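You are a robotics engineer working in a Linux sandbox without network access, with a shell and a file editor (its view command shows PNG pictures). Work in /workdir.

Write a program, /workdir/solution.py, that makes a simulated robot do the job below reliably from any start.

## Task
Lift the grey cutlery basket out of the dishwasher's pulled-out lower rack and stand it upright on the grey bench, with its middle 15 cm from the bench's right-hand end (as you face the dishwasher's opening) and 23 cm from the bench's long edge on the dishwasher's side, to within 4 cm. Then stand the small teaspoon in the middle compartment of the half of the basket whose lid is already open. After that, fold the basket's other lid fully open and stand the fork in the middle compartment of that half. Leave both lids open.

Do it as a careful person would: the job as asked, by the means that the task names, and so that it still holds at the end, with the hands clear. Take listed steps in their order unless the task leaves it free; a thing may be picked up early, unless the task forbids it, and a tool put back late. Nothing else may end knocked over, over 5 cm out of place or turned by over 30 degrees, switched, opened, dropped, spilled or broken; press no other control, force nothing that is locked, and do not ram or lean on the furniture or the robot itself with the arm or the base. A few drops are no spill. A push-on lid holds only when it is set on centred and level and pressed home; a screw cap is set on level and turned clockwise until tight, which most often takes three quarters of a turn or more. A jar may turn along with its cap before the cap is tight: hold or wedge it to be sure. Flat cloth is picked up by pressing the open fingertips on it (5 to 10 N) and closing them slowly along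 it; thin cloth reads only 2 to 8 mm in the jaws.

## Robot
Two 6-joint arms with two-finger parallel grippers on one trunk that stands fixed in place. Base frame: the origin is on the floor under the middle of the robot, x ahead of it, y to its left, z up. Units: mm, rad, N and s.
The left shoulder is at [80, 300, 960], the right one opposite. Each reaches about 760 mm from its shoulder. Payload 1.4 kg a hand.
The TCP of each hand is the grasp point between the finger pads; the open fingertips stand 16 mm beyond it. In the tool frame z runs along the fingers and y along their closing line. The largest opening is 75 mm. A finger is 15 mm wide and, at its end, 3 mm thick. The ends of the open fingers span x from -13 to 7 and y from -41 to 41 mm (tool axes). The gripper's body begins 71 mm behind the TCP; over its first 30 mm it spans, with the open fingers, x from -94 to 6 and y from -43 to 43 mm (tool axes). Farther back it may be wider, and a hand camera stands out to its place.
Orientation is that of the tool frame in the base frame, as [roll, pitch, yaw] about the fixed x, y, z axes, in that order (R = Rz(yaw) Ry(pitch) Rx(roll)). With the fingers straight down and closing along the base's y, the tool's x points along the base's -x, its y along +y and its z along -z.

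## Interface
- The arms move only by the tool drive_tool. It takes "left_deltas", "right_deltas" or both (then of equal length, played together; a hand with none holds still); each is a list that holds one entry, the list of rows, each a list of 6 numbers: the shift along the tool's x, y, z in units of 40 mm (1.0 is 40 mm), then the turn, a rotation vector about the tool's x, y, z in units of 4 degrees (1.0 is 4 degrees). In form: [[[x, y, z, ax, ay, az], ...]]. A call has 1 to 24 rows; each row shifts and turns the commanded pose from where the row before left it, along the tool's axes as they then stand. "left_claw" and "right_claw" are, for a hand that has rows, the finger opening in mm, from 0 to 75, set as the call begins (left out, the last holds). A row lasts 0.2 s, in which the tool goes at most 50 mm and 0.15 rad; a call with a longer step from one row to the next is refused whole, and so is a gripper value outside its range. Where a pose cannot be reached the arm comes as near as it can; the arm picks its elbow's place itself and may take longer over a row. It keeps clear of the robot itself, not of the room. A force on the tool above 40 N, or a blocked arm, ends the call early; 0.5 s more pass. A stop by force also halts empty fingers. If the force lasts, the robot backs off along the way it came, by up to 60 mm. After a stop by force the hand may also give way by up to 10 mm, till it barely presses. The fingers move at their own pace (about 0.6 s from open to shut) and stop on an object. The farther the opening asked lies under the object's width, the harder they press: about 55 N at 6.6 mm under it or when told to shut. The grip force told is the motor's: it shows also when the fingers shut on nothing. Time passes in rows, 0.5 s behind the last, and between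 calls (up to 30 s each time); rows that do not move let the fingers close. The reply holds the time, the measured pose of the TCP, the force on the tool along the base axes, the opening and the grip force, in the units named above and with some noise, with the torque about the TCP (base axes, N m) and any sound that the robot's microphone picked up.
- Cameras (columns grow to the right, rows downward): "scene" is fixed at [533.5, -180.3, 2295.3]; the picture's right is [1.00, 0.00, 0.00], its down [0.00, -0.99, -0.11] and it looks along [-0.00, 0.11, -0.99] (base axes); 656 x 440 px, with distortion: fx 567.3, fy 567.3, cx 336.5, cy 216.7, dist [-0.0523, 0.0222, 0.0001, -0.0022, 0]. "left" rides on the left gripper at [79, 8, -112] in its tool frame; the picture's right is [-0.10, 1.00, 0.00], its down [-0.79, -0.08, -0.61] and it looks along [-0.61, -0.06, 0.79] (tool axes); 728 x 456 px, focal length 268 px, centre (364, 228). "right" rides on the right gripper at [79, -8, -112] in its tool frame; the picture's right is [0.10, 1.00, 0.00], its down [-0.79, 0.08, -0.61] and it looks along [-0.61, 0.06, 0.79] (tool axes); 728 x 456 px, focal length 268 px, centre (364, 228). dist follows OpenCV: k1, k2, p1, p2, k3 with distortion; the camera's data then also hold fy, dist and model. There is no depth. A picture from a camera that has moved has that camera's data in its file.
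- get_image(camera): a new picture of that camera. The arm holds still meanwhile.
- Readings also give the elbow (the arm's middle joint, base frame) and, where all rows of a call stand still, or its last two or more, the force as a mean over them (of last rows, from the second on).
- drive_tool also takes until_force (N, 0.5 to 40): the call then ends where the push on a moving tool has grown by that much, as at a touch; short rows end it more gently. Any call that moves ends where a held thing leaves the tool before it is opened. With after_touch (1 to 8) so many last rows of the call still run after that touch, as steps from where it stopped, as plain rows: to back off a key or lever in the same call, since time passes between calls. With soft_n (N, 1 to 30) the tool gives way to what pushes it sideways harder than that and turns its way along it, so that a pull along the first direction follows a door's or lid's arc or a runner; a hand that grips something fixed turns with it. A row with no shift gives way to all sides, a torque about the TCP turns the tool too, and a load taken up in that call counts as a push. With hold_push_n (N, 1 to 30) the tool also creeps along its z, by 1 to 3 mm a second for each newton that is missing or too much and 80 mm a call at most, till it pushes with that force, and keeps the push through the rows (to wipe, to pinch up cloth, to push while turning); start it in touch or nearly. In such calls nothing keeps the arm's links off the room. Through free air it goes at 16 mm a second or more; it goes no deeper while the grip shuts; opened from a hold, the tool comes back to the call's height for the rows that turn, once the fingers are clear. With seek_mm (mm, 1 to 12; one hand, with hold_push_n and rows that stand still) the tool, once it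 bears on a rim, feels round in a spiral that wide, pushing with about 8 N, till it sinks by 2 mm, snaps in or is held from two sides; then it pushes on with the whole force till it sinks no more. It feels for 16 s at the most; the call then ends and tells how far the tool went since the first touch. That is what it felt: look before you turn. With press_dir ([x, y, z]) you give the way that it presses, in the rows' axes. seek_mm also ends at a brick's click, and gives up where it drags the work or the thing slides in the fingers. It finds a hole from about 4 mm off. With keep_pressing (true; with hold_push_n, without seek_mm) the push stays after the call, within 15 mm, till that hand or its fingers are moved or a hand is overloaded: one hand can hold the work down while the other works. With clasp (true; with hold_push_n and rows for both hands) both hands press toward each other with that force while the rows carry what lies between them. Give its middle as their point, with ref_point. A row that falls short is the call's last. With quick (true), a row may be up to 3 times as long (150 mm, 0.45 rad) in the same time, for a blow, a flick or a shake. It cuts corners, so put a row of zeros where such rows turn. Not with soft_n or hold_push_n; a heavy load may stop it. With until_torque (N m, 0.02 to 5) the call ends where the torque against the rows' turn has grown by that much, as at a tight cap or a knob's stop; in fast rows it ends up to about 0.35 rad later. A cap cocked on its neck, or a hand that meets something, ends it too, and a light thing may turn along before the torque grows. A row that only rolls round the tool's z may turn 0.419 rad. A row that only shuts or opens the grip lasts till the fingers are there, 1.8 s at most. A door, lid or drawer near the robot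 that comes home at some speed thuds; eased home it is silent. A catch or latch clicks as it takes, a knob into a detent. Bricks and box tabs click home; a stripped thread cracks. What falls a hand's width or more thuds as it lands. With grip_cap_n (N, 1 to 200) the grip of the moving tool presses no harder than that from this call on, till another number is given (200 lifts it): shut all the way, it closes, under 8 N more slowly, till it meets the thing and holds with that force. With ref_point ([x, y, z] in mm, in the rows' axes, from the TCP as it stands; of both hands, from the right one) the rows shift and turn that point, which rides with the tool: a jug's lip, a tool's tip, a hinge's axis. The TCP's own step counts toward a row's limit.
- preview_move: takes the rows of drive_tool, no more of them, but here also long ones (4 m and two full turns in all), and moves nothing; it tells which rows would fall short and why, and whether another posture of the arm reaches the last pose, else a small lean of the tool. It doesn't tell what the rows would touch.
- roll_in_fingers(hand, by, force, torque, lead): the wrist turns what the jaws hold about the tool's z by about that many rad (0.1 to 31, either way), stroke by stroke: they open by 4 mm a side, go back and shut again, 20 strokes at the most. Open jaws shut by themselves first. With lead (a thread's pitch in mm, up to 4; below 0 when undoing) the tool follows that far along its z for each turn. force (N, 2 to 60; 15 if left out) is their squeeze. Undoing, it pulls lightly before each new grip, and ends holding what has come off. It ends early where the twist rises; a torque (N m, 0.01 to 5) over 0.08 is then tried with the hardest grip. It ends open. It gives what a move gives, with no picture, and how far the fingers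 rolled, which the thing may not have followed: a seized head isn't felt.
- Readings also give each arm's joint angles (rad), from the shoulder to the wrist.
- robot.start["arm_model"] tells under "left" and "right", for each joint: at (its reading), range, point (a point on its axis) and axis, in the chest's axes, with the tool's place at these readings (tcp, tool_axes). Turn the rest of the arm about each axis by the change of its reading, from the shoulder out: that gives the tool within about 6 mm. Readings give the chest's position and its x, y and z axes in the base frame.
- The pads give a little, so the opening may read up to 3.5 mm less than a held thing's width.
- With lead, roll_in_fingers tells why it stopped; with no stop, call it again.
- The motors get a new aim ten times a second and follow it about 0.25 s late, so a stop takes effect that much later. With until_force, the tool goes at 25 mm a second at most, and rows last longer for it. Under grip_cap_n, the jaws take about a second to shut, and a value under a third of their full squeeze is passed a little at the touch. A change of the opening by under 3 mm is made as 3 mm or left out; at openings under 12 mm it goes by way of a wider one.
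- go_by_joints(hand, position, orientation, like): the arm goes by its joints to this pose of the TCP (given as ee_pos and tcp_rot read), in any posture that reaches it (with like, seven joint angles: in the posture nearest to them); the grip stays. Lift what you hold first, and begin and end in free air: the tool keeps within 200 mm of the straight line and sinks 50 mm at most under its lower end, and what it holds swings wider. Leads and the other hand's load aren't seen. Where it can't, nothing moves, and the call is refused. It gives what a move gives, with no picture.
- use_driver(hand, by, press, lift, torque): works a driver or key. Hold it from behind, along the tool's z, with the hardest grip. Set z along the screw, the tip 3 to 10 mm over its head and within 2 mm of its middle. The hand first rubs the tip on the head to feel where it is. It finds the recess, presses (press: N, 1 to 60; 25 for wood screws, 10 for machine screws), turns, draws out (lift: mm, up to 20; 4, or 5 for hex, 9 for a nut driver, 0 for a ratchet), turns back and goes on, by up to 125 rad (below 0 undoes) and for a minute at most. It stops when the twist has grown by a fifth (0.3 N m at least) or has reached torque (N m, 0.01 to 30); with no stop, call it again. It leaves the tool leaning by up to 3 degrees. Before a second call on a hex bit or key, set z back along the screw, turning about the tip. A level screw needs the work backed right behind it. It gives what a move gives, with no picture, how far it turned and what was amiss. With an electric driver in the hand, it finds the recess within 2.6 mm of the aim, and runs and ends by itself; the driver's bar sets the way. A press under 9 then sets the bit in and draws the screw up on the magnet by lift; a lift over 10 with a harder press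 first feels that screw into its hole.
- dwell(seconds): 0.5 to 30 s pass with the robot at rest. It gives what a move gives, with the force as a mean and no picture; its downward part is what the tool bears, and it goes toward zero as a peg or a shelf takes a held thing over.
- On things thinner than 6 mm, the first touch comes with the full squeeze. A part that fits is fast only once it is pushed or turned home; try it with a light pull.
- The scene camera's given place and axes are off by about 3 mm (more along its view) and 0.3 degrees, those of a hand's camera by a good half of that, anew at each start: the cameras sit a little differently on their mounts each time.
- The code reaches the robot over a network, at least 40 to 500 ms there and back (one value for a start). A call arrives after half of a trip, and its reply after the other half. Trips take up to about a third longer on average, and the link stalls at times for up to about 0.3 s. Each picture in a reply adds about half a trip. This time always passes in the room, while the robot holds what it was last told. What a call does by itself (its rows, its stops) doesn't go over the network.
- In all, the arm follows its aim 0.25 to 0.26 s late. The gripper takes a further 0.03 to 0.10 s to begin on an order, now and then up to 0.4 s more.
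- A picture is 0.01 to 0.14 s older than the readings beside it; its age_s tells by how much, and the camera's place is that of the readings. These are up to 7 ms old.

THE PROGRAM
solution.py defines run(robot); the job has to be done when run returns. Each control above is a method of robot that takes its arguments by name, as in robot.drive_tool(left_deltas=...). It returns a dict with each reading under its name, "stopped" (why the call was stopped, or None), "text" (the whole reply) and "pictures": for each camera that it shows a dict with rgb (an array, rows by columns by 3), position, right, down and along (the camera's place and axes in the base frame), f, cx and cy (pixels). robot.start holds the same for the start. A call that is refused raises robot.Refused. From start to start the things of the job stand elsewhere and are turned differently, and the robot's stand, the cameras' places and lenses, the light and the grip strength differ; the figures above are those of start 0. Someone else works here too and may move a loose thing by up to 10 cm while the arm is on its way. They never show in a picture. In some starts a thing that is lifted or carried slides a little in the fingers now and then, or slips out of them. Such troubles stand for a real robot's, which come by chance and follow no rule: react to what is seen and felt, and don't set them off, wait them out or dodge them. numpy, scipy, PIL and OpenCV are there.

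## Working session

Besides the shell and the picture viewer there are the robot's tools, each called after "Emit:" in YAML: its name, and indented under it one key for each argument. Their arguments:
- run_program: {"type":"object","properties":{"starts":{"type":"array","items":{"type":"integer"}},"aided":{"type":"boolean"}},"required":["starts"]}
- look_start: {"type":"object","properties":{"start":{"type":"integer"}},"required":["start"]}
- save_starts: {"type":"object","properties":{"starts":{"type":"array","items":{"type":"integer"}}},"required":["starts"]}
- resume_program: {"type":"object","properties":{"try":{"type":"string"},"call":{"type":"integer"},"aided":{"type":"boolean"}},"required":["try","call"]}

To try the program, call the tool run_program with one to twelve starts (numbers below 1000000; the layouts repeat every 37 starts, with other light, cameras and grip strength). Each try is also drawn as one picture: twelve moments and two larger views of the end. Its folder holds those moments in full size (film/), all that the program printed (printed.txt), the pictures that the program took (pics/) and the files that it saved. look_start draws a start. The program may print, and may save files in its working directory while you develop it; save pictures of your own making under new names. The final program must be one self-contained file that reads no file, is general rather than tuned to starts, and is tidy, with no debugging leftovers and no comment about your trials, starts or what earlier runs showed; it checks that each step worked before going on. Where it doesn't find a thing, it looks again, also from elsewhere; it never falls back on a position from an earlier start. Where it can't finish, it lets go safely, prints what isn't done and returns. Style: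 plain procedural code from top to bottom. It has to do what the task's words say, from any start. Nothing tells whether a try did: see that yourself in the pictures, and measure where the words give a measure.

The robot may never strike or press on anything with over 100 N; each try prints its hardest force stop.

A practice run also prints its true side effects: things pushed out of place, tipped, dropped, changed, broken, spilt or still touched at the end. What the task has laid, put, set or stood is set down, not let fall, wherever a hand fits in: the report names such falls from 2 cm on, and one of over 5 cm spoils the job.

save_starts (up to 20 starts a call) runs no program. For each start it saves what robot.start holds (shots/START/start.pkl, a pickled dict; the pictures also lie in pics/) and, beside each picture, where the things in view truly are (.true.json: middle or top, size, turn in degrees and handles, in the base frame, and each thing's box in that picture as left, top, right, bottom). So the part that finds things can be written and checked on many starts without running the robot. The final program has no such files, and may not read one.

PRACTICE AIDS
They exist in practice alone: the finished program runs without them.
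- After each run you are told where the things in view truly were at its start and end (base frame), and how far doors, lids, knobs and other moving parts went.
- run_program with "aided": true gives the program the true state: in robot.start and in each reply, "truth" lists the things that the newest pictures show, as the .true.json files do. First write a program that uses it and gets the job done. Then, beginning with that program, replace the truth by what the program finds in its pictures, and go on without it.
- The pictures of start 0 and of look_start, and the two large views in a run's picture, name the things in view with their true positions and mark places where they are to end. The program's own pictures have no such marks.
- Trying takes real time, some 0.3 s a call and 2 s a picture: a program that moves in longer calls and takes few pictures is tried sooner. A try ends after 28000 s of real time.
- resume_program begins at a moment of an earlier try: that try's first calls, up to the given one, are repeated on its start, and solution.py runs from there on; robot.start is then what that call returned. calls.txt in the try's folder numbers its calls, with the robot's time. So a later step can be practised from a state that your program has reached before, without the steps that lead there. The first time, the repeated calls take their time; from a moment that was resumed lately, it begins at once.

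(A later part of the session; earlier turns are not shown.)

Emit:
run_program:
  starts: [38,39,40,41,43,44,46,47,48,50,59,97]
  aided: true

```text
start 38: the program ran to its end; ended at 491 s after 310 calls; force stops 0; side effects: none; picture: runs/029_start38/film.png
truly, at the start (base frame, mm): cutlery basket middle [696.0, -236.0, 946.0], turned 165.0 degrees; loading bench top [1000.0, 85.0, 710.0], turned -180.0 degrees; teaspoon middle [551.0, 193.0, 717.0], turned -163.0 degrees; right basket lid middle [649.0, -224.0, 965.0], turned to -0.0 degrees (shut 0.0, open 86.0); fork middle [263.0, 297.0, 721.0], turned -30.0 degrees; basket middle right well top [659.0, -226.0, 840.0], turned 165.0 degrees; steel dishwasher lower rack middle [710.0, -292.0, 880.0], slid to 525.0 (shut 0.0, open 525.0); left basket lid middle [710.0, -240.0, 1001.0], turned to 86.0 degrees (shut 0.0, open 86.0); steel dishwasher door middle [717.0, -266.0, 764.0], turned to 90.0 degrees (shut 0.0, open 90.0)
truly, at the end (base frame, mm): cutlery basket middle [329.0, -44.0, 819.0], turned -104.0 degrees; loading bench top [1000.0, 85.0, 710.0], turned -180.0 degrees; teaspoon middle [340.0, -7.0, 780.0], turned 63.0 degrees; basket middle left well top [338.0, -6.0, 713.0], turned -104.0 degrees; right basket lid middle [325.0, -58.0, 874.0], turned to 86.0 degrees (shut 0.0, open 86.0); fork middle [323.0, -80.0, 809.0], turned -96.0 degrees; left basket lid middle [332.0, -29.0, 874.0], turned to 86.0 degrees (shut 0.0, open 86.0)
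truly, parts that move: right basket lid turns from 0 (shut) to 86 (open) degrees: -0 at the start, -0 to 86 on the way, 86 at the end; steel dishwasher lower rack slides from 0 (shut) to 525 (open) mm: 525 at the start, 525 to 525 on the way, 525 at the end; left basket lid turns from 0 (shut) to 86 (open) degrees: 86 at the start, 85.9 to 86 on the way, 86 at the end; steel dishwasher door turns from 0 (shut) to 90 (open) degrees: 90 at the start, 90 to 90 on the way, 90 at the end; steel dishwasher tablet cover slides from 0 (shut) to 66 (open) mm: 66 at the start, 66 to 66 on the way, 66 at the end; steel dishwasher cover release key slides from 0 (shut) to 2 (open) mm: -0 at the start, -0 to -0 on the way, -0 at the end
20.6 p [318.3 -78.5 911.1] err [-0.3 -0.1 -1.3] [-0.1  0.3 -0.4] F [-2.9, -2.2, 0.9] open 0.0
basket off by [-5.  10.9  0.1]
basket seen [ 0.2  4.2 -3.9] [ 60.9 -67.6  24. ]
lid 1 84.25 0.44532874
basket off by [-5.1 10.8  0.1]
fork options 13r56/-72 13r64/-72 13r56/-56 13r64/-56 12r74/-56 10r56/-56u 10r56/-72u 10r48/-56u 10r48/-72u 10r64/-56u [-205.2 -205.2 -205.2 -205.2 -205.2 -205.2 -205.2 -205.2 -205.2 -205.2]
relay fork 16.360697963064947 left [411.8 194.4 710. ] -0.19999999999998755 [-0.4  0.  -0.9] 0.0
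fork seen [257.5 300.8 709.6] -29.75641089645345
fork tracked [256.8 298.1 709.4] -29.292809328745776 0.41945047055907225
220 touch l t 363.9 p [238.6 308.3 725.1] err [-0.2  0.1  6.9] [0.5 0.9 0.1] F [0.5, 1.3, 7.4] open 49.5
sits [-20.6   0.   15.6] [-20.7   0.   18.8] 7.6
in hand 0.77 [-1.1 -1.5 -0.2] [ 0.2 -0.   0.5]
basket off by [-5.4 10.9  0.1]
fork options 13r56/-72 13r64/-72 13r56/-56 13r64/-56 12r74/-56 10r56/-56u 10r56/-72u 10r48/-56u 10r48/-72u 10r64/-56u [  11.6   12.4   19.9   17.1  -13.9   -1.8    6.2   17.8    1.9 -205.2]
fork seen [418.3 192.8 724.3] -0.44240242577184297
fork tracked [421.2 196.6 723.5] -0.7028814527832472 0.2657440927777968
267 touch r t 425.5 p [360.4 203.5 737.6] err [ 1.6  6.2 21.3] [ 0.9 -1.4 -0.2] F [-3.0, -8.9, 6.0] open 49.8
sits [-60.3   7.6  14.2] [-62.5   0.   18.9] 9.6
in hand 0.61 [ 5.2 -1.4 -0.3] [-0.2 -0.  -0.9]
basket seen [ 5.   0.2 -4. ] [ 75.4 -63.7  23. ]
in hand 0.33 [-6.1  0.6 -0.3] [0.1 0.  0.5]
basket seen [-1.7  1.2 -2.7] [  73.  -132.4   23. ]
standing 13.397705078125 [ 57.8   2.9 172.2]
basket seen [-0.8 -3.1  3.4] [  69.6 -127.    24. ]
285 foot [ 58.2   2.1 131.6] r t 452.0 p [ 322.  -103.5 1003.6] err [ 0.  -0.7 -0.4] [0.1 0.1 0. ] F [-0.5, 0.3, -2.2] open 9.6
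287 foot [58.4  2.7 97. ] r t 454.1 p [ 322.7 -103.4  969. ] err [ 0.7 -0.6  0. ] [-0.1  0.1  0. ] F [2.0, -0.5, -0.1] open 9.6
288 foot [58.7  1.7 56.2] r t 455.7 p [ 321.5 -103.5  928.2] err [-0.6 -0.6 -0.8] [-0.1  0.1  0. ] F [0.7, -1.0, 1.6] open 9.6
289 foot [59.3  2.3 22.2] r t 457.1 p [ 321.9 -103.9  894.2] err [-0.1 -1.   0.2] [-0.2  0.2 -0.2] F [1.0, 0.0, 1.6] open 9.6
295 touch [50.6  4.5  4.6] r t 461.7 p [324.3 -99.5 876.6] err [2.2 3.3 6.5] [ 1.1 -0.5  0.2] F [-0.8, -0.1, 5.5] open 9.6
basket off by [-5.1 10.9  0.1]
basket seen [ 3.7  1.9 -4.2] [ 79.  -56.5  24. ]
lid 1 82.75 0.3740957
basket off by [-5.1 10.9  0.1]
basket seen [-4.3  5.4  1.6] [79.9 48.9 24. ]
lid -1 89.5 0.8163841
basket off by [-5.4 11.   0.1]
Done.

start 39: the program ran to its end; ended at 711 s after 380 calls; force stops 0; side effects: none; picture: runs/029_start39/film.png
truly, at the start (base frame, mm): cutlery basket middle [696.0, -236.0, 946.0], turned 165.0 degrees; loading bench top [1000.0, 85.0, 710.0], turned -180.0 degrees; teaspoon middle [483.0, 158.0, 717.0], turned 2.0 degrees; right basket lid middle [649.0, -224.0, 965.0], turned to -0.0 degrees (shut 0.0, open 86.0); fork middle [302.0, 244.0, 721.0], turned 28.0 degrees; steel dishwasher lower rack middle [710.0, -292.0, 880.0], slid to 525.0 (shut 0.0, open 525.0); left basket lid middle [710.0, -240.0, 1001.0], turned to 86.0 degrees (shut 0.0, open 86.0); steel dishwasher door middle [717.0, -266.0, 764.0], turned to 90.0 degrees (shut 0.0, open 90.0)
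truly, at the end (base frame, mm): cutlery basket middle [333.0, -45.0, 819.0], turned -105.0 degrees; loading bench top [1000.0, 85.0, 710.0], turned -180.0 degrees; teaspoon middle [360.0, -12.0, 778.0], turned 107.0 degrees; basket middle left well top [343.0, -8.0, 713.0], turned -105.0 degrees; right basket lid middle [329.0, -60.0, 874.0], turned to 86.0 degrees (shut 0.0, open 86.0); fork middle [329.0, -81.0, 810.0], turned -107.0 degrees; basket middle right well top [323.0, -83.0, 713.0], turned -105.0 degrees; left basket lid middle [337.0, -31.0, 874.0], turned to 86.0 degrees (shut 0.0, open 86.0)
truly, parts that move: right basket lid turns from 0 (shut) to 86 (open) degrees: -0 at the start, -0 to 86 on the way, 86 at the end; steel dishwasher lower rack slides from 0 (shut) to 525 (open) mm: 525 at the start, 525 to 525 on the way, 525 at the end; left basket lid turns from 0 (shut) to 86 (open) degrees: 86 at the start, 85.9 to 86 on the way, 86 at the end; steel dishwasher door turns from 0 (shut) to 90 (open) degrees: 90 at the start, 90 to 90 on the way, 90 at the end; steel dishwasher tablet cover slides from 0 (shut) to 66 (open) mm: 66 at the start, 66 to 66 on the way, 66 at the end; steel dishwasher cover release key slides from 0 (shut) to 2 (open) mm: -0 at the start, -0 to -0 on the way, -0 at the end
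r64/-56 12r74/-56 10r48/-72u 10r48/-56u 9r64/-56u [   1.5  -20.2    5.3 -205.2 -205.2  -12.  -205.2 -205.2]
relay fork 22.17639956646245 left [411.7 184.  710. ] 0.0 [ 0.1  0.  -1. ] 0.0
fork seen [424.  211.1 715.1] -1.5404754531705889
fork tracked [422.  205.  712.8] -1.2769690197484944 0.2667254504020455
286 touch l t 534.0 p [392.3 205.7 719.6] err [ 0.6 -0.   8.4] [-0.1 -0.4  0. ] F [-4.2, 0.4, 8.2] open 49.9
sits [-27.9   0.2   6.9] [-30.2   0.   16.4] 8.3
in hand 0.36 [ 6.8  0.8 -0.4] [-0.   0.  -0.8]
basket off by [-0.5  6.3  0.1]
fork options 13r56/-56 13r64/-72 13r56/-72 13r64/-56 12r74/-56 10r48/-72u 10r48/-56u 9r64/-56u [  18.1   22.2   11.5   15.8    9.5    1.9   17.9 -205.2]
Setback: the fork is not where it was
   at call 314 t 575.2 ['stand_piece', 'pick_up']
find fork [430.6 187.9 710. ] [('fork', np.float64(0.47), array([416., 191.]))]
basket off by [-0.6  6.4  0.1]
fork options 13r64/-56 13r56/-56 13r64/-72 13r56/-72 12r74/-56 10r48/-72u 9r64/-56u 9r48/-56u [  14.5   16.5   20.7   15.2    2.5    6.5 -205.2   22.5]
fork seen [430.4 187.  719.4] 0.5845249513102921
fork tracked [432.6 192.  723.3] 0.2704351647658458 0.1997514961776913
343 touch r t 646.0 p [373.5 191.8 742.5] err [ 1.2  0.1 18.5] [-0.6 -2.  -0. ] F [-4.3, -9.6, 7.4] open 49.7
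sits [-57.    8.   19.5] [-60.3   0.   18.8] 9.9
in hand 0.4 [ 5.8  0.5 -0.2] [-0.1  0.1 -0.7]
basket seen [ 4.8 -6.6 -9.2] [  75.9 -139.3   22. ]
in hand 0.61 [-2.2  0.9 -0.4] [-0.3 -0.   0.1]
basket seen [-0.3  3.4 -0.9] [  69.9 -107.1   24. ]
standing 13.44171142578125 [ 52.5  -4.3 168.4]
basket seen [ 1.5 -4.3  1.3] [  60.2 -123.1   24. ]
358 foot [ 54.9  -0.6 131.5] r t 672.9 p [ 325.1 -100.9  994.3] err [ 0.2  0.6 -0.5] [-0.  -0.2 -0.3] F [-1.3, 0.2, 0.7] open 9.7
361 foot [55.5 -0.1 97.4] r t 676.4 p [ 325.4 -101.7  960.2] err [ 0.5 -0.2  0.4] [ 0.  -0.2  0.2] F [-3.1, 1.6, -3.0] open 9.7
362 foot [55.1  0.9 59.4] r t 678.2 p [ 325.8 -101.5  922.2] err [ 0.9 -0.   2.4] [-0.  -0.3  0.3] F [-0.1, -1.6, 3.3] open 9.7
363 foot [54.8  2.2 23.9] r t 679.8 p [ 327.  -101.6  886.7] err [ 2.1 -0.1  1.9] [-0.  -0.3  0.2] F [0.1, 1.6, 3.1] open 9.7
367 touch [50.3  3.6 11.8] r t 683.7 p [327.8 -99.4 874.6] err [2.9 2.1 5.8] [ 0.6 -0.9  0.6] F [-2.5, 0.2, 5.2] open 9.7
basket off by [-0.3  6.3  0.1]
basket seen [ 4.1 -5.6 -8.7] [ 83.5 -94.   24. ]
lid 1 87.25 0.5598082
basket off by [-0.6  6.3  0.1]
basket seen [-10.4   1.2  -3.1] [79.3 -8.2 24. ]
lid -1 89.5 0.75808835
basket off by [-0.4  6.3  0.1]
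Done.

start 40: the program ran to its end; ended at 472 s after 240 calls; force stops 0; side effects: none; picture: runs/029_start40/film.png
truly, at the start (base frame, mm): cutlery basket middle [696.0, -236.0, 946.0], turned 165.0 degrees; loading bench top [1000.0, 85.0, 710.0], turned -180.0 degrees; teaspoon middle [379.0, 312.0, 717.0], turned -120.0 degrees; basket middle left well top [734.0, -246.0, 840.0], turned 165.0 degrees; right basket lid middle [649.0, -224.0, 965.0], turned to -0.0 degrees (shut 0.0, open 86.0); fork middle [251.0, 341.0, 721.0], turned -117.0 degrees; steel dishwasher lower rack middle [710.0, -292.0, 880.0], slid to 525.0 (shut 0.0, open 525.0); left basket lid middle [710.0, -240.0, 1001.0], turned to 86.0 degrees (shut 0.0, open 86.0); steel dishwasher door middle [717.0, -266.0, 764.0], turned to 90.0 degrees (shut 0.0, open 90.0)
truly, at the end (base frame, mm): cutlery basket middle [327.0, -58.0, 819.0], turned -105.0 degrees; loading bench top [1000.0, 85.0, 710.0], turned -180.0 degrees; teaspoon middle [355.0, -28.0, 780.0], turned 107.0 degrees; basket middle left well top [337.0, -20.0, 713.0], turned -105.0 degrees; right basket lid middle [324.0, -72.0, 874.0], turned to 86.0 degrees (shut 0.0, open 86.0); fork middle [321.0, -100.0, 808.0], turned -103.0 degrees; basket middle right well top [317.0, -95.0, 713.0], turned -105.0 degrees; left basket lid middle [331.0, -44.0, 874.0], turned to 86.0 degrees (shut 0.0, open 86.0)
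truly, parts that move: right basket lid turns from 0 (shut) to 86 (open) degrees: -0 at the start, -0 to 86 on the way, 86 at the end; steel dishwasher lower rack slides from 0 (shut) to 525 (open) mm: 525 at the start, 525 to 525 on the way, 525 at the end; left basket lid turns from 0 (shut) to 86 (open) degrees: 86 at the start, 84.8 to 86 on the way, 86 at the end; steel dishwasher door turns from 0 (shut) to 90 (open) degrees: 90 at the start, 90 to 90 on the way, 90 at the end; steel dishwasher tablet cover slides from 0 (shut) to 66 (open) mm: 66 at the start, 66 to 66 on the way, 66 at the end; steel dishwasher cover release key slides from 0 (shut) to 2 (open) mm: -0 at the start, -0 to -0 on the way, -0 at the end
'lay_down', 'travel', 'drive']
find fork [263.1 356.8 710. ] [('fork', np.float64(0.54), array([261., 355.])), ('fork', np.float64(0.14), array([208., 260.])), ('fork', np.float64(0.13), array([234., 345.]))]
basket off by [-6.9 -2.6  0. ]
fork options 14r64/-56 13r56/-72 13r56/-56 12r74/-56 12r64/-72 10r56/-56u 10r48/-72u 10r56/-72u 10r64/-56u 10r48/-56u [-205.2 -205.2 -205.2 -205.2 -205.2 -205.2 -205.2 -205.2 -205.2 -205.2]
relay fork 15.4876708984375 left [292.4 244.4 710. ] 124.50000000000001 [ 0.  0. -1.] 0.0
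fork seen [259.7 355.7 710.9] -114.33014343998107
fork tracked [261.1 351.8 711.7] -114.25261859456378 0.3955746161253033
164 touch l t 339.3 p [282.9 400.  727.8] err [ 0.1 -0.1  6. ] [-0.  -0.  -0.1] F [0.2, 0.8, 7.9] open 50.0
sits [-53.6   0.   16. ] [-53.   0.  16.] 9.2
in hand 0.55 [0.6 1.  0.2] [-0.1  0.   0.5]
basket off by [-7.  -2.7  0. ]
fork options 14r64/-56 13r56/-72 13r56/-56 12r74/-56 12r64/-72 10r56/-56u 10r48/-72u 10r56/-72u 10r64/-56u 10r48/-56u [  15.5    3.5    5.7   10.7   11.5   12.7    0.5    4.7 -205.2   10.8]
fork seen [285.8 254.7 718. ] 123.71700084723278
fork tracked [283.3 257.  717.8] 123.544472874028 0.3186345020248927
202 touch r t 402.1 p [317.6 208.7 729.8] err [1.  2.  7.3] [ 0.3 -0.4 -0.1] F [-4.1, -5.6, 4.2] open 50.0
sits [-59.1  -2.4  12.3] [-60.3   0.   18.8] 9.2
in hand 0.66 [-0.  -0.9  0.2] [ 0.2 -0.  -0.3]
basket seen [-1.6 -5.4  4.8] [  66.5 -136.1   22. ]
in hand 0.55 [-4.4  0.2 -0.6] [0.2 0.2 0.3]
basket seen [-0.6  0.4  3.7] [  73.6 -106.6   23. ]
standing 13.447418212890625 [ 61.1   1.8 160.4]
basket seen [ 1.7  1.9 -1.4] [ 61.8 -65.9  24. ]
216 foot [ 57.4   1.7 132.1] r t 428.8 p [ 315.  -116.3 1002.8] err [0.7 0.  0.1] [ 0.  -0.1  0.1] F [0.5, -1.4, 1.7] open 9.2
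217 foot [57.4  1.7 96.5] r t 430.5 p [ 315.  -116.2  967.2] err [ 0.6  0.1 -0.5] [ 0.  -0.  -0.1] F [-1.1, -0.4, 3.3] open 9.2
218 foot [56.7  2.7 56.5] r t 432.3 p [ 315.8 -115.8  927.2] err [ 1.5  0.6 -0.5] [ 0.  -0.1 -0. ] F [2.3, 0.6, 0.9] open 9.2
219 foot [56.3  3.  21.5] r t 433.9 p [ 315.9 -115.5  892.2] err [ 1.6  0.8 -0.5] [ 0.  -0.1  0.1] F [0.0, -1.4, 3.5] open 9.2
227 touch [45.7  3.4 -2.5] r t 442.1 p [ 316.7 -110.7  867.9] err [2.4 5.7 7.2] [ 2.  -1.   1.3] F [-0.5, -0.7, 4.5] open 9.2
basket off by [-6.7 -2.4  0. ]
basket seen [-1.9  1.8  4.7] [ 69.6 -41.5  24. ]
lid 1 86.5 0.4807599
basket off by [-6.9 -2.3  0. ]
basket seen [-0.6 -1.5  4.6] [75.4 23.6 24. ]
lid -1 91.75 0.74130434
basket off by [-6.8 -2.2  0. ]
Done.

start 41: the program ran to its end; ended at 442 s after 267 calls; force stops 0; side effects: none; picture: runs/029_start41/film.png
truly, at the start (base frame, mm): cutlery basket middle [696.0, -236.0, 946.0], turned 165.0 degrees; loading bench top [1000.0, 85.0, 710.0], turned -180.0 degrees; teaspoon middle [581.0, 223.0, 717.0], turned -78.0 degrees; right basket lid middle [649.0, -224.0, 965.0], turned to -0.0 degrees (shut 0.0, open 86.0); fork middle [258.0, 313.0, 721.0], turned 10.0 degrees; steel dishwasher lower rack middle [710.0, -292.0, 880.0], slid to 525.0 (shut 0.0, open 525.0); left basket lid middle [710.0, -240.0, 1001.0], turned to 86.0 degrees (shut 0.0, open 86.0); steel dishwasher door middle [717.0, -266.0, 764.0], turned to 90.0 degrees (shut 0.0, open 90.0)
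truly, at the end (base frame, mm): cutlery basket middle [332.0, -44.0, 819.0], turned -104.0 degrees; loading bench top [1000.0, 85.0, 710.0], turned -180.0 degrees; teaspoon middle [343.0, -6.0, 779.0], turned 67.0 degrees; right basket lid middle [329.0, -58.0, 874.0], turned to 86.0 degrees (shut 0.0, open 86.0); fork middle [342.0, -80.0, 804.0], turned -174.0 degrees; basket middle right well top [323.0, -82.0, 713.0], turned -104.0 degrees; left basket lid middle [336.0, -30.0, 874.0], turned to 86.0 degrees (shut 0.0, open 86.0)
truly, parts that move: right basket lid turns from 0 (shut) to 86 (open) degrees: -0 at the start, -0 to 86 on the way, 86 at the end; steel dishwasher lower rack slides from 0 (shut) to 525 (open) mm: 525 at the start, 525 to 525 on the way, 525 at the end; left basket lid turns from 0 (shut) to 86 (open) degrees: 86 at the start, 84.9 to 86 on the way, 86 at the end; steel dishwasher door turns from 0 (shut) to 90 (open) degrees: 90 at the start, 90 to 90 on the way, 90 at the end; steel dishwasher tablet cover slides from 0 (shut) to 66 (open) mm: 66 at the start, 66 to 66 on the way, 66 at the end; steel dishwasher cover release key slides from 0 (shut) to 2 (open) mm: -0 at the start, -0 to -0 on the way, -0 at the end
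 0.1]
fork options 13r56/-72 13r64/-72 13r56/-56 13r74/-56 13r64/-56 10r48/-56u 10r48/-72u 10r64/-56u [   4.9    9.2    1.9 -205.2    3.2   15.2    3.7 -205.2]
fork seen [295.7 268.3 719.6] 111.54383119737037
Setback: the fork cannot be taken that way
   at call 164 t 281.8 ['stand_piece', 'pick_up']
basket off by [-0.3  6.6  0.1]
fork options 14r64/-56 13r56/-72 13r64/-72 13r56/-56 13r74/-56 10r48/-72u 10r48/-56u 10r64/-56u [ -26.1  -20.6  -20.4  -26.7  -28.8  -22.5  -13.3 -205.2]
relay fork 18.8487548828125 left [421.9 204.4 710. ] -0.30000000000000676 [-0.4  0.  -0.9] 0.0
fork seen [291.1 268.2 709. ] 111.37334342910012
fork tracked [292.8 269.5 709.8] 110.66514152516804 0.36351991068981865
187 touch l t 320.5 p [313.3 221.5 725.5] err [2.3 0.4 7. ] [-0.8 -0.7  0.5] F [-2.8, 4.0, 13.3] open 49.5
sits [-54.7  -4.7  15.6] [-51.7   0.   18.8] 9.3
in hand 0.0 [0. 0. 0.] [-0.  0. -0.]
basket off by [-0.2  6.6  0.1]
fork options 14r64/-56 13r56/-72 13r64/-72 13r56/-56 13r74/-56 11r48/-56u 10r48/-72u 10r64/-56u [   3.4   15.1    8.8   12.8 -205.2    4.1    8.3 -205.2]
fork seen [434.9 207.7 718.9] 1.05595154432071
fork tracked [429.6 208.9 720.6] 0.7259237632885506 0.2930259513832076
229 touch r t 377.1 p [353.  210.  733.5] err [ 1.8  2.1 12. ] [ 0.9 -0.4 -0.1] F [-4.1, -11.8, 4.7] open 50.5
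sits [-74.3   5.7  13.4] [-78.5   0.   18.9] 10.3
in hand 0.72 [ 6.1 -1.8 -0.3] [-0.4  0.1 -1.2]
basket seen [  3.2 -10.1  -2.6] [ 61.  -85.9  22. ]
in hand 0.67 [ 2.8  1.  -0.1] [-0.3  0.1  0.7]
basket seen [3.4 2.  1.1] [ 78.4 -58.3  24. ]
standing 13.643798828125 [ 57.2 -20.2 191.3]
basket seen [-2.2  3.6 -0.4] [ 72.5 -26.1  22. ]
245 foot [ 54.8  -5.7 131.1] r t 403.5 p [ 301.6  -93.6 1023.7] err [-0.4  0.2 -0.8] [0.1 0.1 0. ] F [0.0, -2.0, -1.5] open 10.3
246 foot [56.4 -5.7 96.8] r t 404.8 p [301.3 -94.4 989.3] err [-0.7 -0.6 -0.2] [-0.1  0.1 -0.3] F [0.2, 0.1, 2.8] open 10.3
247 foot [55.4 -6.4 56.7] r t 406.2 p [300.9 -93.  949.3] err [-1.1  0.8 -0.3] [-0.1  0.2 -0.3] F [-0.4, 0.2, 2.0] open 10.3
248 foot [53.7 -4.8 23.3] r t 407.6 p [302.5 -92.1 915.8] err [0.5 1.8 1.3] [-0.1  0.1 -0.3] F [-0.8, 0.3, 3.0] open 10.3
254 touch [46.6  0.   4.1] r t 412.1 p [305.7 -89.4 896.3] err [3.7 4.4 5.8] [ 0.9 -0.9 -0.4] F [1.2, 3.5, 3.1] open 10.3
basket off by [0.5 6.3 0.1]
basket seen [ 1.2 -6.5 -3.1] [ 79.7 -61.8  24. ]
lid 1 86.5 0.5304505
basket off by [0.9 6.2 0.1]
basket seen [-2.5 -2.3  2.5] [ 79.6 -21.4  24. ]
lid -1 91.0 0.67958987
basket off by [0.9 6.3 0.1]
Done.

start 43: the program ran to its end; ended at 742 s after 411 calls; force stops 1, the hardest at 40 N; side effects: none; picture: runs/029_start43/film.png
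truly, at the start (base frame, mm): cutlery basket middle [696.0, -286.0, 946.0], turned 165.0 degrees; loading bench top [1000.0, 35.0, 710.0], turned -180.0 degrees; teaspoon middle [407.0, 204.0, 717.0], turned 101.0 degrees; basket middle left well top [734.0, -296.0, 840.0], turned 165.0 degrees; right basket lid middle [649.0, -274.0, 965.0], turned to -0.0 degrees (shut 0.0, open 86.0); fork middle [243.0, 157.0, 721.0], turned 91.0 degrees; basket middle right well top [659.0, -276.0, 840.0], turned 165.0 degrees; steel dishwasher lower rack middle [710.0, -342.0, 880.0], slid to 525.0 (shut 0.0, open 525.0); left basket lid middle [710.0, -290.0, 1001.0], turned to 86.0 degrees (shut 0.0, open 86.0); steel dishwasher door middle [717.0, -316.0, 764.0], turned to 90.0 degrees (shut 0.0, open 90.0)
truly, at the end (base frame, mm): cutlery basket middle [331.0, -91.0, 819.0], turned -104.0 degrees; loading bench top [1000.0, 35.0, 710.0], turned -180.0 degrees; teaspoon middle [355.0, -62.0, 780.0], turned 120.0 degrees; basket middle left well top [340.0, -53.0, 713.0], turned -104.0 degrees; right basket lid middle [327.0, -105.0, 874.0], turned to 86.0 degrees (shut 0.0, open 86.0); fork middle [327.0, -123.0, 810.0], turned -99.0 degrees; basket middle right well top [322.0, -129.0, 713.0], turned -104.0 degrees; left basket lid middle [334.0, -76.0, 874.0], turned to 85.9 degrees (shut 0.0, open 86.0)
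truly, parts that move: right basket lid turns from 0 (shut) to 86 (open) degrees: -0 at the start, -0 to 86 on the way, 86 at the end; steel dishwasher lower rack slides from 0 (shut) to 525 (open) mm: 525 at the start, 525 to 525 on the way, 525 at the end; left basket lid turns from 0 (shut) to 86 (open) degrees: 86 at the start, 81.3 to 86 on the way, 85.9 at the end; steel dishwasher door turns from 0 (shut) to 90 (open) degrees: 90 at the start, 90 to 90 on the way, 90 at the end; steel dishwasher tablet cover slides from 0 (shut) to 66 (open) mm: 66 at the start, 66 to 66 on the way, 66 at the end; steel dishwasher cover release key slides from 0 (shut) to 2 (open) mm: -0 at the start, -0 to -0 on the way, -0 at the end
ork', np.float64(0.21), array([309., 194.]))]
find fork [506.8 114.  710. ] [('fork', np.float64(0.56), array([313., 197.])), ('fork', np.float64(0.08), array([366., 116.])), ('fork', np.float64(0.08), array([352.,  82.]))]
basket off by [-1.2 13.1 -0.1]
fork options 14r64/-56 13r64/-72 13r56/-72 12r56/-56 10r56/-72u 10r48/-72u 10r64/-72u 10r64/-56u 10r56/-56u 10r48/-56u [  9.7  -1.6 -13.   -1.8 -12.2 -13.1  -5.9   5.4  -1.3  -5.9]
relay fork 34.340065002441406 left [292.4 220.1 710. ] 124.7 [-0.3  0.  -1. ] 0.0
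fork seen [306.7 192.3 705.9] 120.80789699008946
fork tracked [308.  194.5 707.1] 121.48614381242615 0.4340767954867033
333 touch l t 624.1 p [333.2 152.4 728. ] err [-0.2 -0.5  6.4] [ 0.  -0.1  0.1] F [-3.7, 1.2, 11.4] open 49.8
sits [-50.9  -1.   21. ] [-48.7   0.   16.5] 9.0
in hand 0.63 [ 4.9 -0.1 -0.2] [-0.2  0.   1. ]
basket off by [-1.2 13.1 -0.1]
fork options 14r64/-56 13r64/-72 13r56/-72 12r56/-56 10r56/-72u 10r48/-72u 10r64/-72u 10r64/-56u 10r56/-56u 10r48/-56u [30.  23.8 15.1 25.6 16.2 11.9 18.4 12.8 26.7 22.4]
fork seen [303.1 215.2 720.2] 122.32409115624141
fork tracked [304.9 217.8 719.9] 121.00073460690462 0.24627744640464339
374 touch r t 680.5 p [340.3 172.3 737.6] err [ 4.3  6.2 21. ] [ 1.2 -0.7 -0.2] F [-5.3, -6.4, 5.7] open 50.1
sits [-56.3  -9.5  17.6] [-60.3   0.   18.8] 9.5
in hand 0.63 [-0.6  1.1  0.1] [ 0.1 -0.1  0.3]
basket seen [  3.8  -5.6 -11.1] [  64.6 -106.9   23. ]
in hand 0.5 [-4.3 -0.2 -0.4] [0.1 0.1 0. ]
basket seen [ 0.1  0.1 -0.7] [  75.5 -150.4   23. ]
standing 13.447479248046875 [ 61.2   0.5 159.9]
basket seen [-0.8 -0.7  2.8] [  62.4 -116.2   24. ]
388 foot [ 59.7   1.3 131.2] r t 702.2 p [ 324.2 -157.2  985.3] err [-0.3  0.1 -0.8] [-0.6 -0.1 -0.1] F [-5.1, 2.3, -3.0] open 9.5
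391 foot [58.8  0.4 95.7] r t 705.5 p [ 324.2 -157.5  949.8] err [-0.3 -0.2 -1.3] [-0.1  0.2 -0.1] F [-2.9, 2.4, -3.0] open 9.5
392 foot [56.6  2.1 59. ] r t 707.1 p [ 324.7 -156.6  913. ] err [0.2 0.7 1.9] [ 0.1 -0.4  0.1] F [0.3, -1.2, 1.8] open 9.5
393 foot [57.9  0.5 23.4] r t 708.6 p [ 323.1 -157.3  877.4] err [-1.5  0.   1.4] [ 0.  -0.2  0.2] F [1.5, -0.5, 1.9] open 9.5
398 touch [50.1  4.9 10.7] r t 713.0 p [ 327.  -153.8  864.5] err [2.4 3.5 8.5] [ 1.1 -1.   0.5] F [0.0, -0.9, 4.0] open 9.5
basket off by [-1.3 13.1 -0.1]
basket seen [  3.5  -4.8 -11.1] [ 66.1 -89.3  24. ]
lid 1 84.25 0.45883238
basket off by [-1.2 13.1 -0.1]
basket seen [-4.9 -2.  -1.7] [79.4 57.3 24. ]
lid -1 89.5 0.8313823
basket off by [-1.7 13.1 -0. ]
Done.

start 44: the program ran to its end; ended at 395 s after 217 calls; force stops 0; side effects: none; picture: runs/029_start44/film.png
truly, at the start (base frame, mm): cutlery basket middle [696.0, -236.0, 946.0], turned 165.0 degrees; loading bench top [1000.0, 85.0, 710.0], turned -180.0 degrees; teaspoon middle [405.0, 310.0, 717.0], turned -151.0 degrees; right basket lid middle [649.0, -224.0, 965.0], turned to -0.0 degrees (shut 0.0, open 86.0); fork middle [251.0, 178.0, 721.0], turned -131.0 degrees; basket middle right well top [659.0, -226.0, 840.0], turned 165.0 degrees; steel dishwasher lower rack middle [710.0, -292.0, 880.0], slid to 525.0 (shut 0.0, open 525.0); left basket lid middle [710.0, -240.0, 1001.0], turned to 86.0 degrees (shut 0.0, open 86.0); steel dishwasher door middle [717.0, -266.0, 764.0], turned to 90.0 degrees (shut 0.0, open 90.0)
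truly, at the end (base frame, mm): cutlery basket middle [335.0, -49.0, 819.0], turned -105.0 degrees; loading bench top [1000.0, 85.0, 710.0], turned -180.0 degrees; teaspoon middle [344.0, -16.0, 781.0], turned 72.0 degrees; right basket lid middle [331.0, -63.0, 874.0], turned to 86.0 degrees (shut 0.0, open 86.0); fork middle [332.0, -84.0, 810.0], turned -102.0 degrees; basket middle right well top [325.0, -87.0, 713.0], turned -105.0 degrees; left basket lid middle [338.0, -35.0, 874.0], turned to 86.0 degrees (shut 0.0, open 86.0)
truly, parts that move: right basket lid turns from 0 (shut) to 86 (open) degrees: -0 at the start, -0 to 86 on the way, 86 at the end; steel dishwasher lower rack slides from 0 (shut) to 525 (open) mm: 525 at the start, 525 to 525 on the way, 525 at the end; left basket lid turns from 0 (shut) to 86 (open) degrees: 86 at the start, 82.2 to 86 on the way, 86 at the end; steel dishwasher door turns from 0 (shut) to 90 (open) degrees: 90 at the start, 90 to 90 on the way, 90 at the end; steel dishwasher tablet cover slides from 0 (shut) to 66 (open) mm: 66 at the start, 66 to 66 on the way, 66 at the end; steel dishwasher cover release key slides from 0 (shut) to 2 (open) mm: -0 at the start, -0 to -0 on the way, -0 at the end
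]
113 swept r t 216.8 p [319.8 -81.8 911. ] err [-2.7 -2.  -1.7] [ 0.2  0.3 -0.3] F [-2.9, -4.0, 4.8] open 0.0
basket off by [-0.4  6.6  0.1]
basket seen [ 2.2  6.9 -4.7] [ 66.  -63.1  23. ]
lid 1 84.25 0.5018746
basket off by [0.4 6.6 0.1]
fork options 14r64/-56 13r64/-72 13r56/-56 13r56/-72 12r74/-56 10r56/-72u 10r48/-56u 10r48/-72u 10r56/-56u 10r64/-56u [-205.2 -205.2 -205.2 -205.2 -205.2 -205.2 -205.2 -205.2 -205.2 -205.2]
relay fork 19.295513153076172 left [411.  174.1 710. ] -5.400000000000006 [ 0.1  0.  -1. ] 0.0
fork seen [248.9 180.3 710.6] -131.59616460923962
fork tracked [253.3 180.7 712.7] -131.53686805842557 0.3566472777946196
134 touch l t 261.5 p [293.8 225.9 726.6] err [-0.1 -0.6  7.6] [0.1 0.1 0.1] F [-5.5, 1.6, 16.8] open 49.1
sits [-61.8   2.9  13.8] [-61.2   0.   16.4] 9.7
in hand 0.0 [-0. -0.  0.] [-0.  0.  0.]
basket off by [0.4 6.4 0.1]
fork options 14r64/-56 13r64/-72 13r56/-56 13r56/-72 12r74/-56 10r56/-72u 10r48/-56u 10r48/-72u 10r56/-56u 10r64/-56u [  17.9    8.3   18.4    8.9    5.4    8.7   15.5    2.2    7.1 -205.2]
fork seen [416.5 176.9 719.5] -5.087414216778697
fork tracked [414.4 179.7 718.5] -5.7932252514664855 0.14058904347460555
177 touch r t 328.3 p [355.4 186.1 735.7] err [1.1 0.3 8.4] [-0.2 -0.   0. ] F [-4.0, -9.3, 5.1] open 49.9
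sits [-58.4   5.5  17.2] [-60.3   0.   18.8] 9.5
in hand 0.64 [3.6 0.6 0.3] [-0.4 -0.2  0.1]
basket seen [ 6.5  6.5 -2.4] [ 75.9 -53.1  23. ]
in hand 0.55 [-1.5  0.3 -0.2] [ 0.   0.1 -0.5]
basket seen [-1.  -1.5  2.4] [  75.4 -161.    24. ]
standing 13.50128173828125 [ 59.4   1.2 166.9]
basket seen [-0.6  0.6  0.4] [  66.5 -131.2   24. ]
195 foot [ 57.6  -0.9 131.4] r t 357.3 p [ 325.3 -105.4 1001.9] err [-0.6  0.4 -0.6] [ 0.1 -0.   0.1] F [-2.2, -1.1, -0.6] open 9.5
196 foot [58.1  1.  97. ] r t 358.8 p [ 326.5 -105.8  967.5] err [ 0.6 -0.1 -0. ] [-0.1 -0.2  0.1] F [0.5, 0.1, 0.7] open 9.5
197 foot [57.3  3.3 56.8] r t 360.4 p [ 328.2 -105.6  927.3] err [ 2.3  0.1 -0.2] [-0.1 -0.4  0.1] F [0.7, -0.5, 3.1] open 9.5
198 foot [57.1  1.9 21.7] r t 361.9 p [ 327.  -105.1  892.2] err [ 1.1  0.6 -0.3] [-0.1 -0.4  0.4] F [0.3, -1.8, 2.0] open 9.5
204 touch [50.4  6.7  4.4] r t 367.4 p [ 330.  -102.8  874.8] err [4.1 2.9 6.3] [ 0.9 -1.5  0.7] F [-0.5, -0.3, 5.0] open 9.5
basket off by [0.3 6.5 0.1]
basket seen [ 5.4  7.8 -2.2] [ 83.2 -59.9  24. ]
lid 1 86.5 0.410176
basket off by [1.2 6.3 0.1]
basket seen [-4.   5.3  2.7] [ 77.6 -26.3  24. ]
lid -1 90.25 0.6941958
basket off by [0.6 6.4 0.1]
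Done.

start 46: the program ran to its end; ended at 9 s after 17 calls; force stops 0; side effects: none; picture: runs/029_start46/film.png
truly, at the start (base frame, mm): cutlery basket middle [696.0, -236.0, 946.0], turned 165.0 degrees; loading bench top [1000.0, 85.0, 710.0], turned -180.0 degrees; teaspoon middle [460.0, 351.0, 717.0], turned 83.0 degrees; right basket lid middle [649.0, -224.0, 965.0], turned to -0.0 degrees (shut 0.0, open 86.0); fork middle [241.0, 358.0, 721.0], turned -93.0 degrees; basket middle right well top [659.0, -226.0, 840.0], turned 165.0 degrees; steel dishwasher lower rack middle [710.0, -292.0, 880.0], slid to 525.0 (shut 0.0, open 525.0); left basket lid middle [710.0, -240.0, 1001.0], turned to 86.0 degrees (shut 0.0, open 86.0); steel dishwasher door middle [717.0, -266.0, 764.0], turned to 90.0 degrees (shut 0.0, open 90.0)
truly, at the end (base frame, mm): cutlery basket middle [696.0, -236.0, 946.0], turned 165.0 degrees; loading bench top [1000.0, 85.0, 710.0], turned -180.0 degrees; teaspoon middle [460.0, 351.0, 717.0], turned 83.0 degrees; basket middle left well top [734.0, -246.0, 840.0], turned 165.0 degrees; right basket lid middle [649.0, -224.0, 965.0], turned to -0.0 degrees (shut 0.0, open 86.0); fork middle [241.0, 358.0, 721.0], turned -93.0 degrees; basket middle right well top [659.0, -226.0, 840.0], turned 165.0 degrees
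truly, parts that move: right basket lid turns from 0 (shut) to 86 (open) degrees: -0 at the start, -0 to -0 on the way, -0 at the end; steel dishwasher lower rack slides from 0 (shut) to 525 (open) mm: 525 at the start, 525 to 525 on the way, 525 at the end; left basket lid turns from 0 (shut) to 86 (open) degrees: 86 at the start, 86 to 86 on the way, 86 at the end; steel dishwasher door turns from 0 (shut) to 90 (open) degrees: 90 at the start, 90 to 90 on the way, 90 at the end
Setback: the dishwasher, the basket or the bench is not in sight
   at call 5 t 5.4 ['get_bearings', 'survey']
Setback: the dishwasher, the basket or the bench is not in sight
   at call 8 t 5.4 ['get_bearings', 'survey']
Setback: the dishwasher, the basket or the bench is not in sight
   at call 11 t 5.4 ['get_bearings', 'survey']
Setback: the dishwasher, the basket or the bench is not in sight
   at call 14 t 5.4 ['get_bearings', 'survey']
Setback: the dishwasher, the basket or the bench is not in sight
   at call 17 t 5.4 ['get_bearings', 'survey']
Traceback (most recent call last):
  File "solution.py", line 1750, in run
    try: _run(_Spy(robot))
         ~~~~^^^^^^^^^^^^^
  File "solution.py", line 1718, in run
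    while steps and attempt(*steps[0][1:]):
                    ~~~~~~~^^^^^^^^^^^^^^^
  File "solution.py", line 1699, in attempt
    _note(trouble)  #D
    ~~~~~^^^^^^^^^
  File "solution.py", line 1747, in _note
    if not isinstance(trouble, (Setback, WORLD['robot'].Refused)) or _SEEN.count(_SEEN[-1]) >= 5: raise trouble
                                                                                                  ^^^^^^^^^^^^^
  File "solution.py", line 1695, in attempt
    step(*args)
    ~~~~^^^^^^^
  File "solution.py", line 1665, in get_bearings
    survey()
    ~~~~~~^^
  File "solution.py", line 995, in survey
    raise Setback('the dishwasher, the basket or the bench is not in sight')
<run_path>.Setback: the dishwasher, the basket or the bench is not in sight

start 47: the program ran to its end; ended at 492 s after 263 calls; force stops 0; side effects: none; picture: runs/029_start47/film.png
truly, at the start (base frame, mm): cutlery basket middle [696.0, -236.0, 946.0], turned 165.0 degrees; loading bench top [1000.0, 85.0, 710.0], turned -180.0 degrees; teaspoon middle [532.0, 216.0, 717.0], turned -155.0 degrees; right basket lid middle [649.0, -224.0, 965.0], turned to -0.0 degrees (shut 0.0, open 86.0); fork middle [263.0, 296.0, 721.0], turned -104.0 degrees; steel dishwasher lower rack middle [710.0, -292.0, 880.0], slid to 525.0 (shut 0.0, open 525.0); left basket lid middle [710.0, -240.0, 1001.0], turned to 86.0 degrees (shut 0.0, open 86.0); steel dishwasher door middle [717.0, -266.0, 764.0], turned to 90.0 degrees (shut 0.0, open 90.0)
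truly, at the end (base frame, mm): cutlery basket middle [335.0, -34.0, 819.0], turned -104.0 degrees; loading bench top [1000.0, 85.0, 710.0], turned -180.0 degrees; teaspoon middle [335.0, 5.0, 777.0], turned 28.0 degrees; basket middle left well top [345.0, 4.0, 713.0], turned -104.0 degrees; right basket lid middle [332.0, -48.0, 874.0], turned to 86.0 degrees (shut 0.0, open 86.0); fork middle [344.0, -71.0, 810.0], turned -165.0 degrees; basket middle right well top [326.0, -72.0, 713.0], turned -104.0 degrees; left basket lid middle [339.0, -20.0, 874.0], turned to 86.0 degrees (shut 0.0, open 86.0)
truly, parts that move: right basket lid turns from 0 (shut) to 86 (open) degrees: -0 at the start, -0 to 86 on the way, 86 at the end; steel dishwasher lower rack slides from 0 (shut) to 525 (open) mm: 525 at the start, 525 to 525 on the way, 525 at the end; left basket lid turns from 0 (shut) to 86 (open) degrees: 86 at the start, 85.9 to 86 on the way, 86 at the end; steel dishwasher door turns from 0 (shut) to 90 (open) degrees: 90 at the start, 90 to 90 on the way, 90 at the end; steel dishwasher tablet cover slides from 0 (shut) to 66 (open) mm: 66 at the start, 66 to 66 on the way, 66 at the end; steel dishwasher cover release key slides from 0 (shut) to 2 (open) mm: -0 at the start, -0 to -0 on the way, -0 at the end
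8662
lid plan 30.086280682487107 right [-56.2  -3.5  -9. ]
153 swept r t 294.7 p [323.6 -66.6 908.6] err [-0.8  0.6 -1.1] [ 0.  -0.  -0.1] F [-2.5, -2.7, 2.7] open 0.0
basket off by [ 1.9 21.9  0.1]
basket seen [-2.4  4.5  3.4] [  79.7 -101.6   24. ]
lid 1 85.75 0.39446583
basket off by [ 2.  21.9  0.1]
fork options 14r64/-56 13r64/-72 13r56/-56 13r74/-56 13r56/-72 10r56/-56u 10r48/-56u 10r48/-72u 10r56/-72u [-205.2 -205.2 -205.2 -205.2 -205.2 -205.2 -205.2 -205.2 -205.2]
relay fork 21.092330932617188 left [405.3 192.7 710. ] 0.09999999999999377 [-0.1  0.  -1. ] 0.0
fork seen [260.2 300.8 708.3] -103.75439239188564
fork tracked [263.2 296.7 705.9] -104.40681627489306 0.31973866680908425
176 touch l t 344.3 p [275.3 352.6 722.4] err [-2.   1.   5.3] [ 0.7  0.4 -0.7] F [-4.7, -0.4, 14.4] open 49.8
sits [-58.5   0.2  16.6] [-56.7   0.   17.2] 9.5
in hand 0.0 [0. 0. 0.] [-0. -0.  0.]
basket off by [ 1.9 21.8  0.1]
fork options 14r64/-56 13r64/-72 13r56/-56 13r74/-56 13r56/-72 10r56/-56u 10r48/-56u 10r48/-72u 10r56/-72u [19.7 10.8 21.1  6.7  5.1  8.9 11.4 -4.6  2. ]
fork seen [399.6 197.5 715.3] 0.4655332836836555
fork tracked [400.3 200.7 716.3] -0.500992689699397 0.2397052071953849
222 touch r t 416.9 p [338.  204.7 729. ] err [ 0.1  3.4 11.9] [ 0.7 -0.3 -0.4] F [-2.4, -8.7, 4.9] open 50.0
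sits [-60.9   6.2  13. ] [-62.5   0.   18.9] 9.7
in hand 0.67 [ 5.7  1.1 -0.4] [-0.4  0.2 -0.4]
basket seen [4.5 2.9 0.1] [ 77.9 -53.6  22. ]
in hand 0.48 [-4.   0.5 -0.1] [0.6 0.1 0.1]
basket seen [0.4 0.4 0.6] [  63.4 -130.7   24. ]
standing 12.893157958984375 [ 62.  -15.6 168.2]
basket seen [-3.3  1.1  2.4] [  63.2 -132.2   23. ]
239 foot [ 58.2  -3.6 131.2] r t 447.8 p [ 303.1  -86.9 1005.7] err [-0.5  0.2 -0.7] [ 0.   0.3 -0.1] F [-0.2, -0.5, -0.3] open 9.6
242 foot [57.3 -0.8 97.9] r t 451.4 p [304.8 -87.1 972.2] err [1.2 0.1 0.8] [ 0.1 -0.1  0.1] F [0.1, 1.6, -3.1] open 9.6
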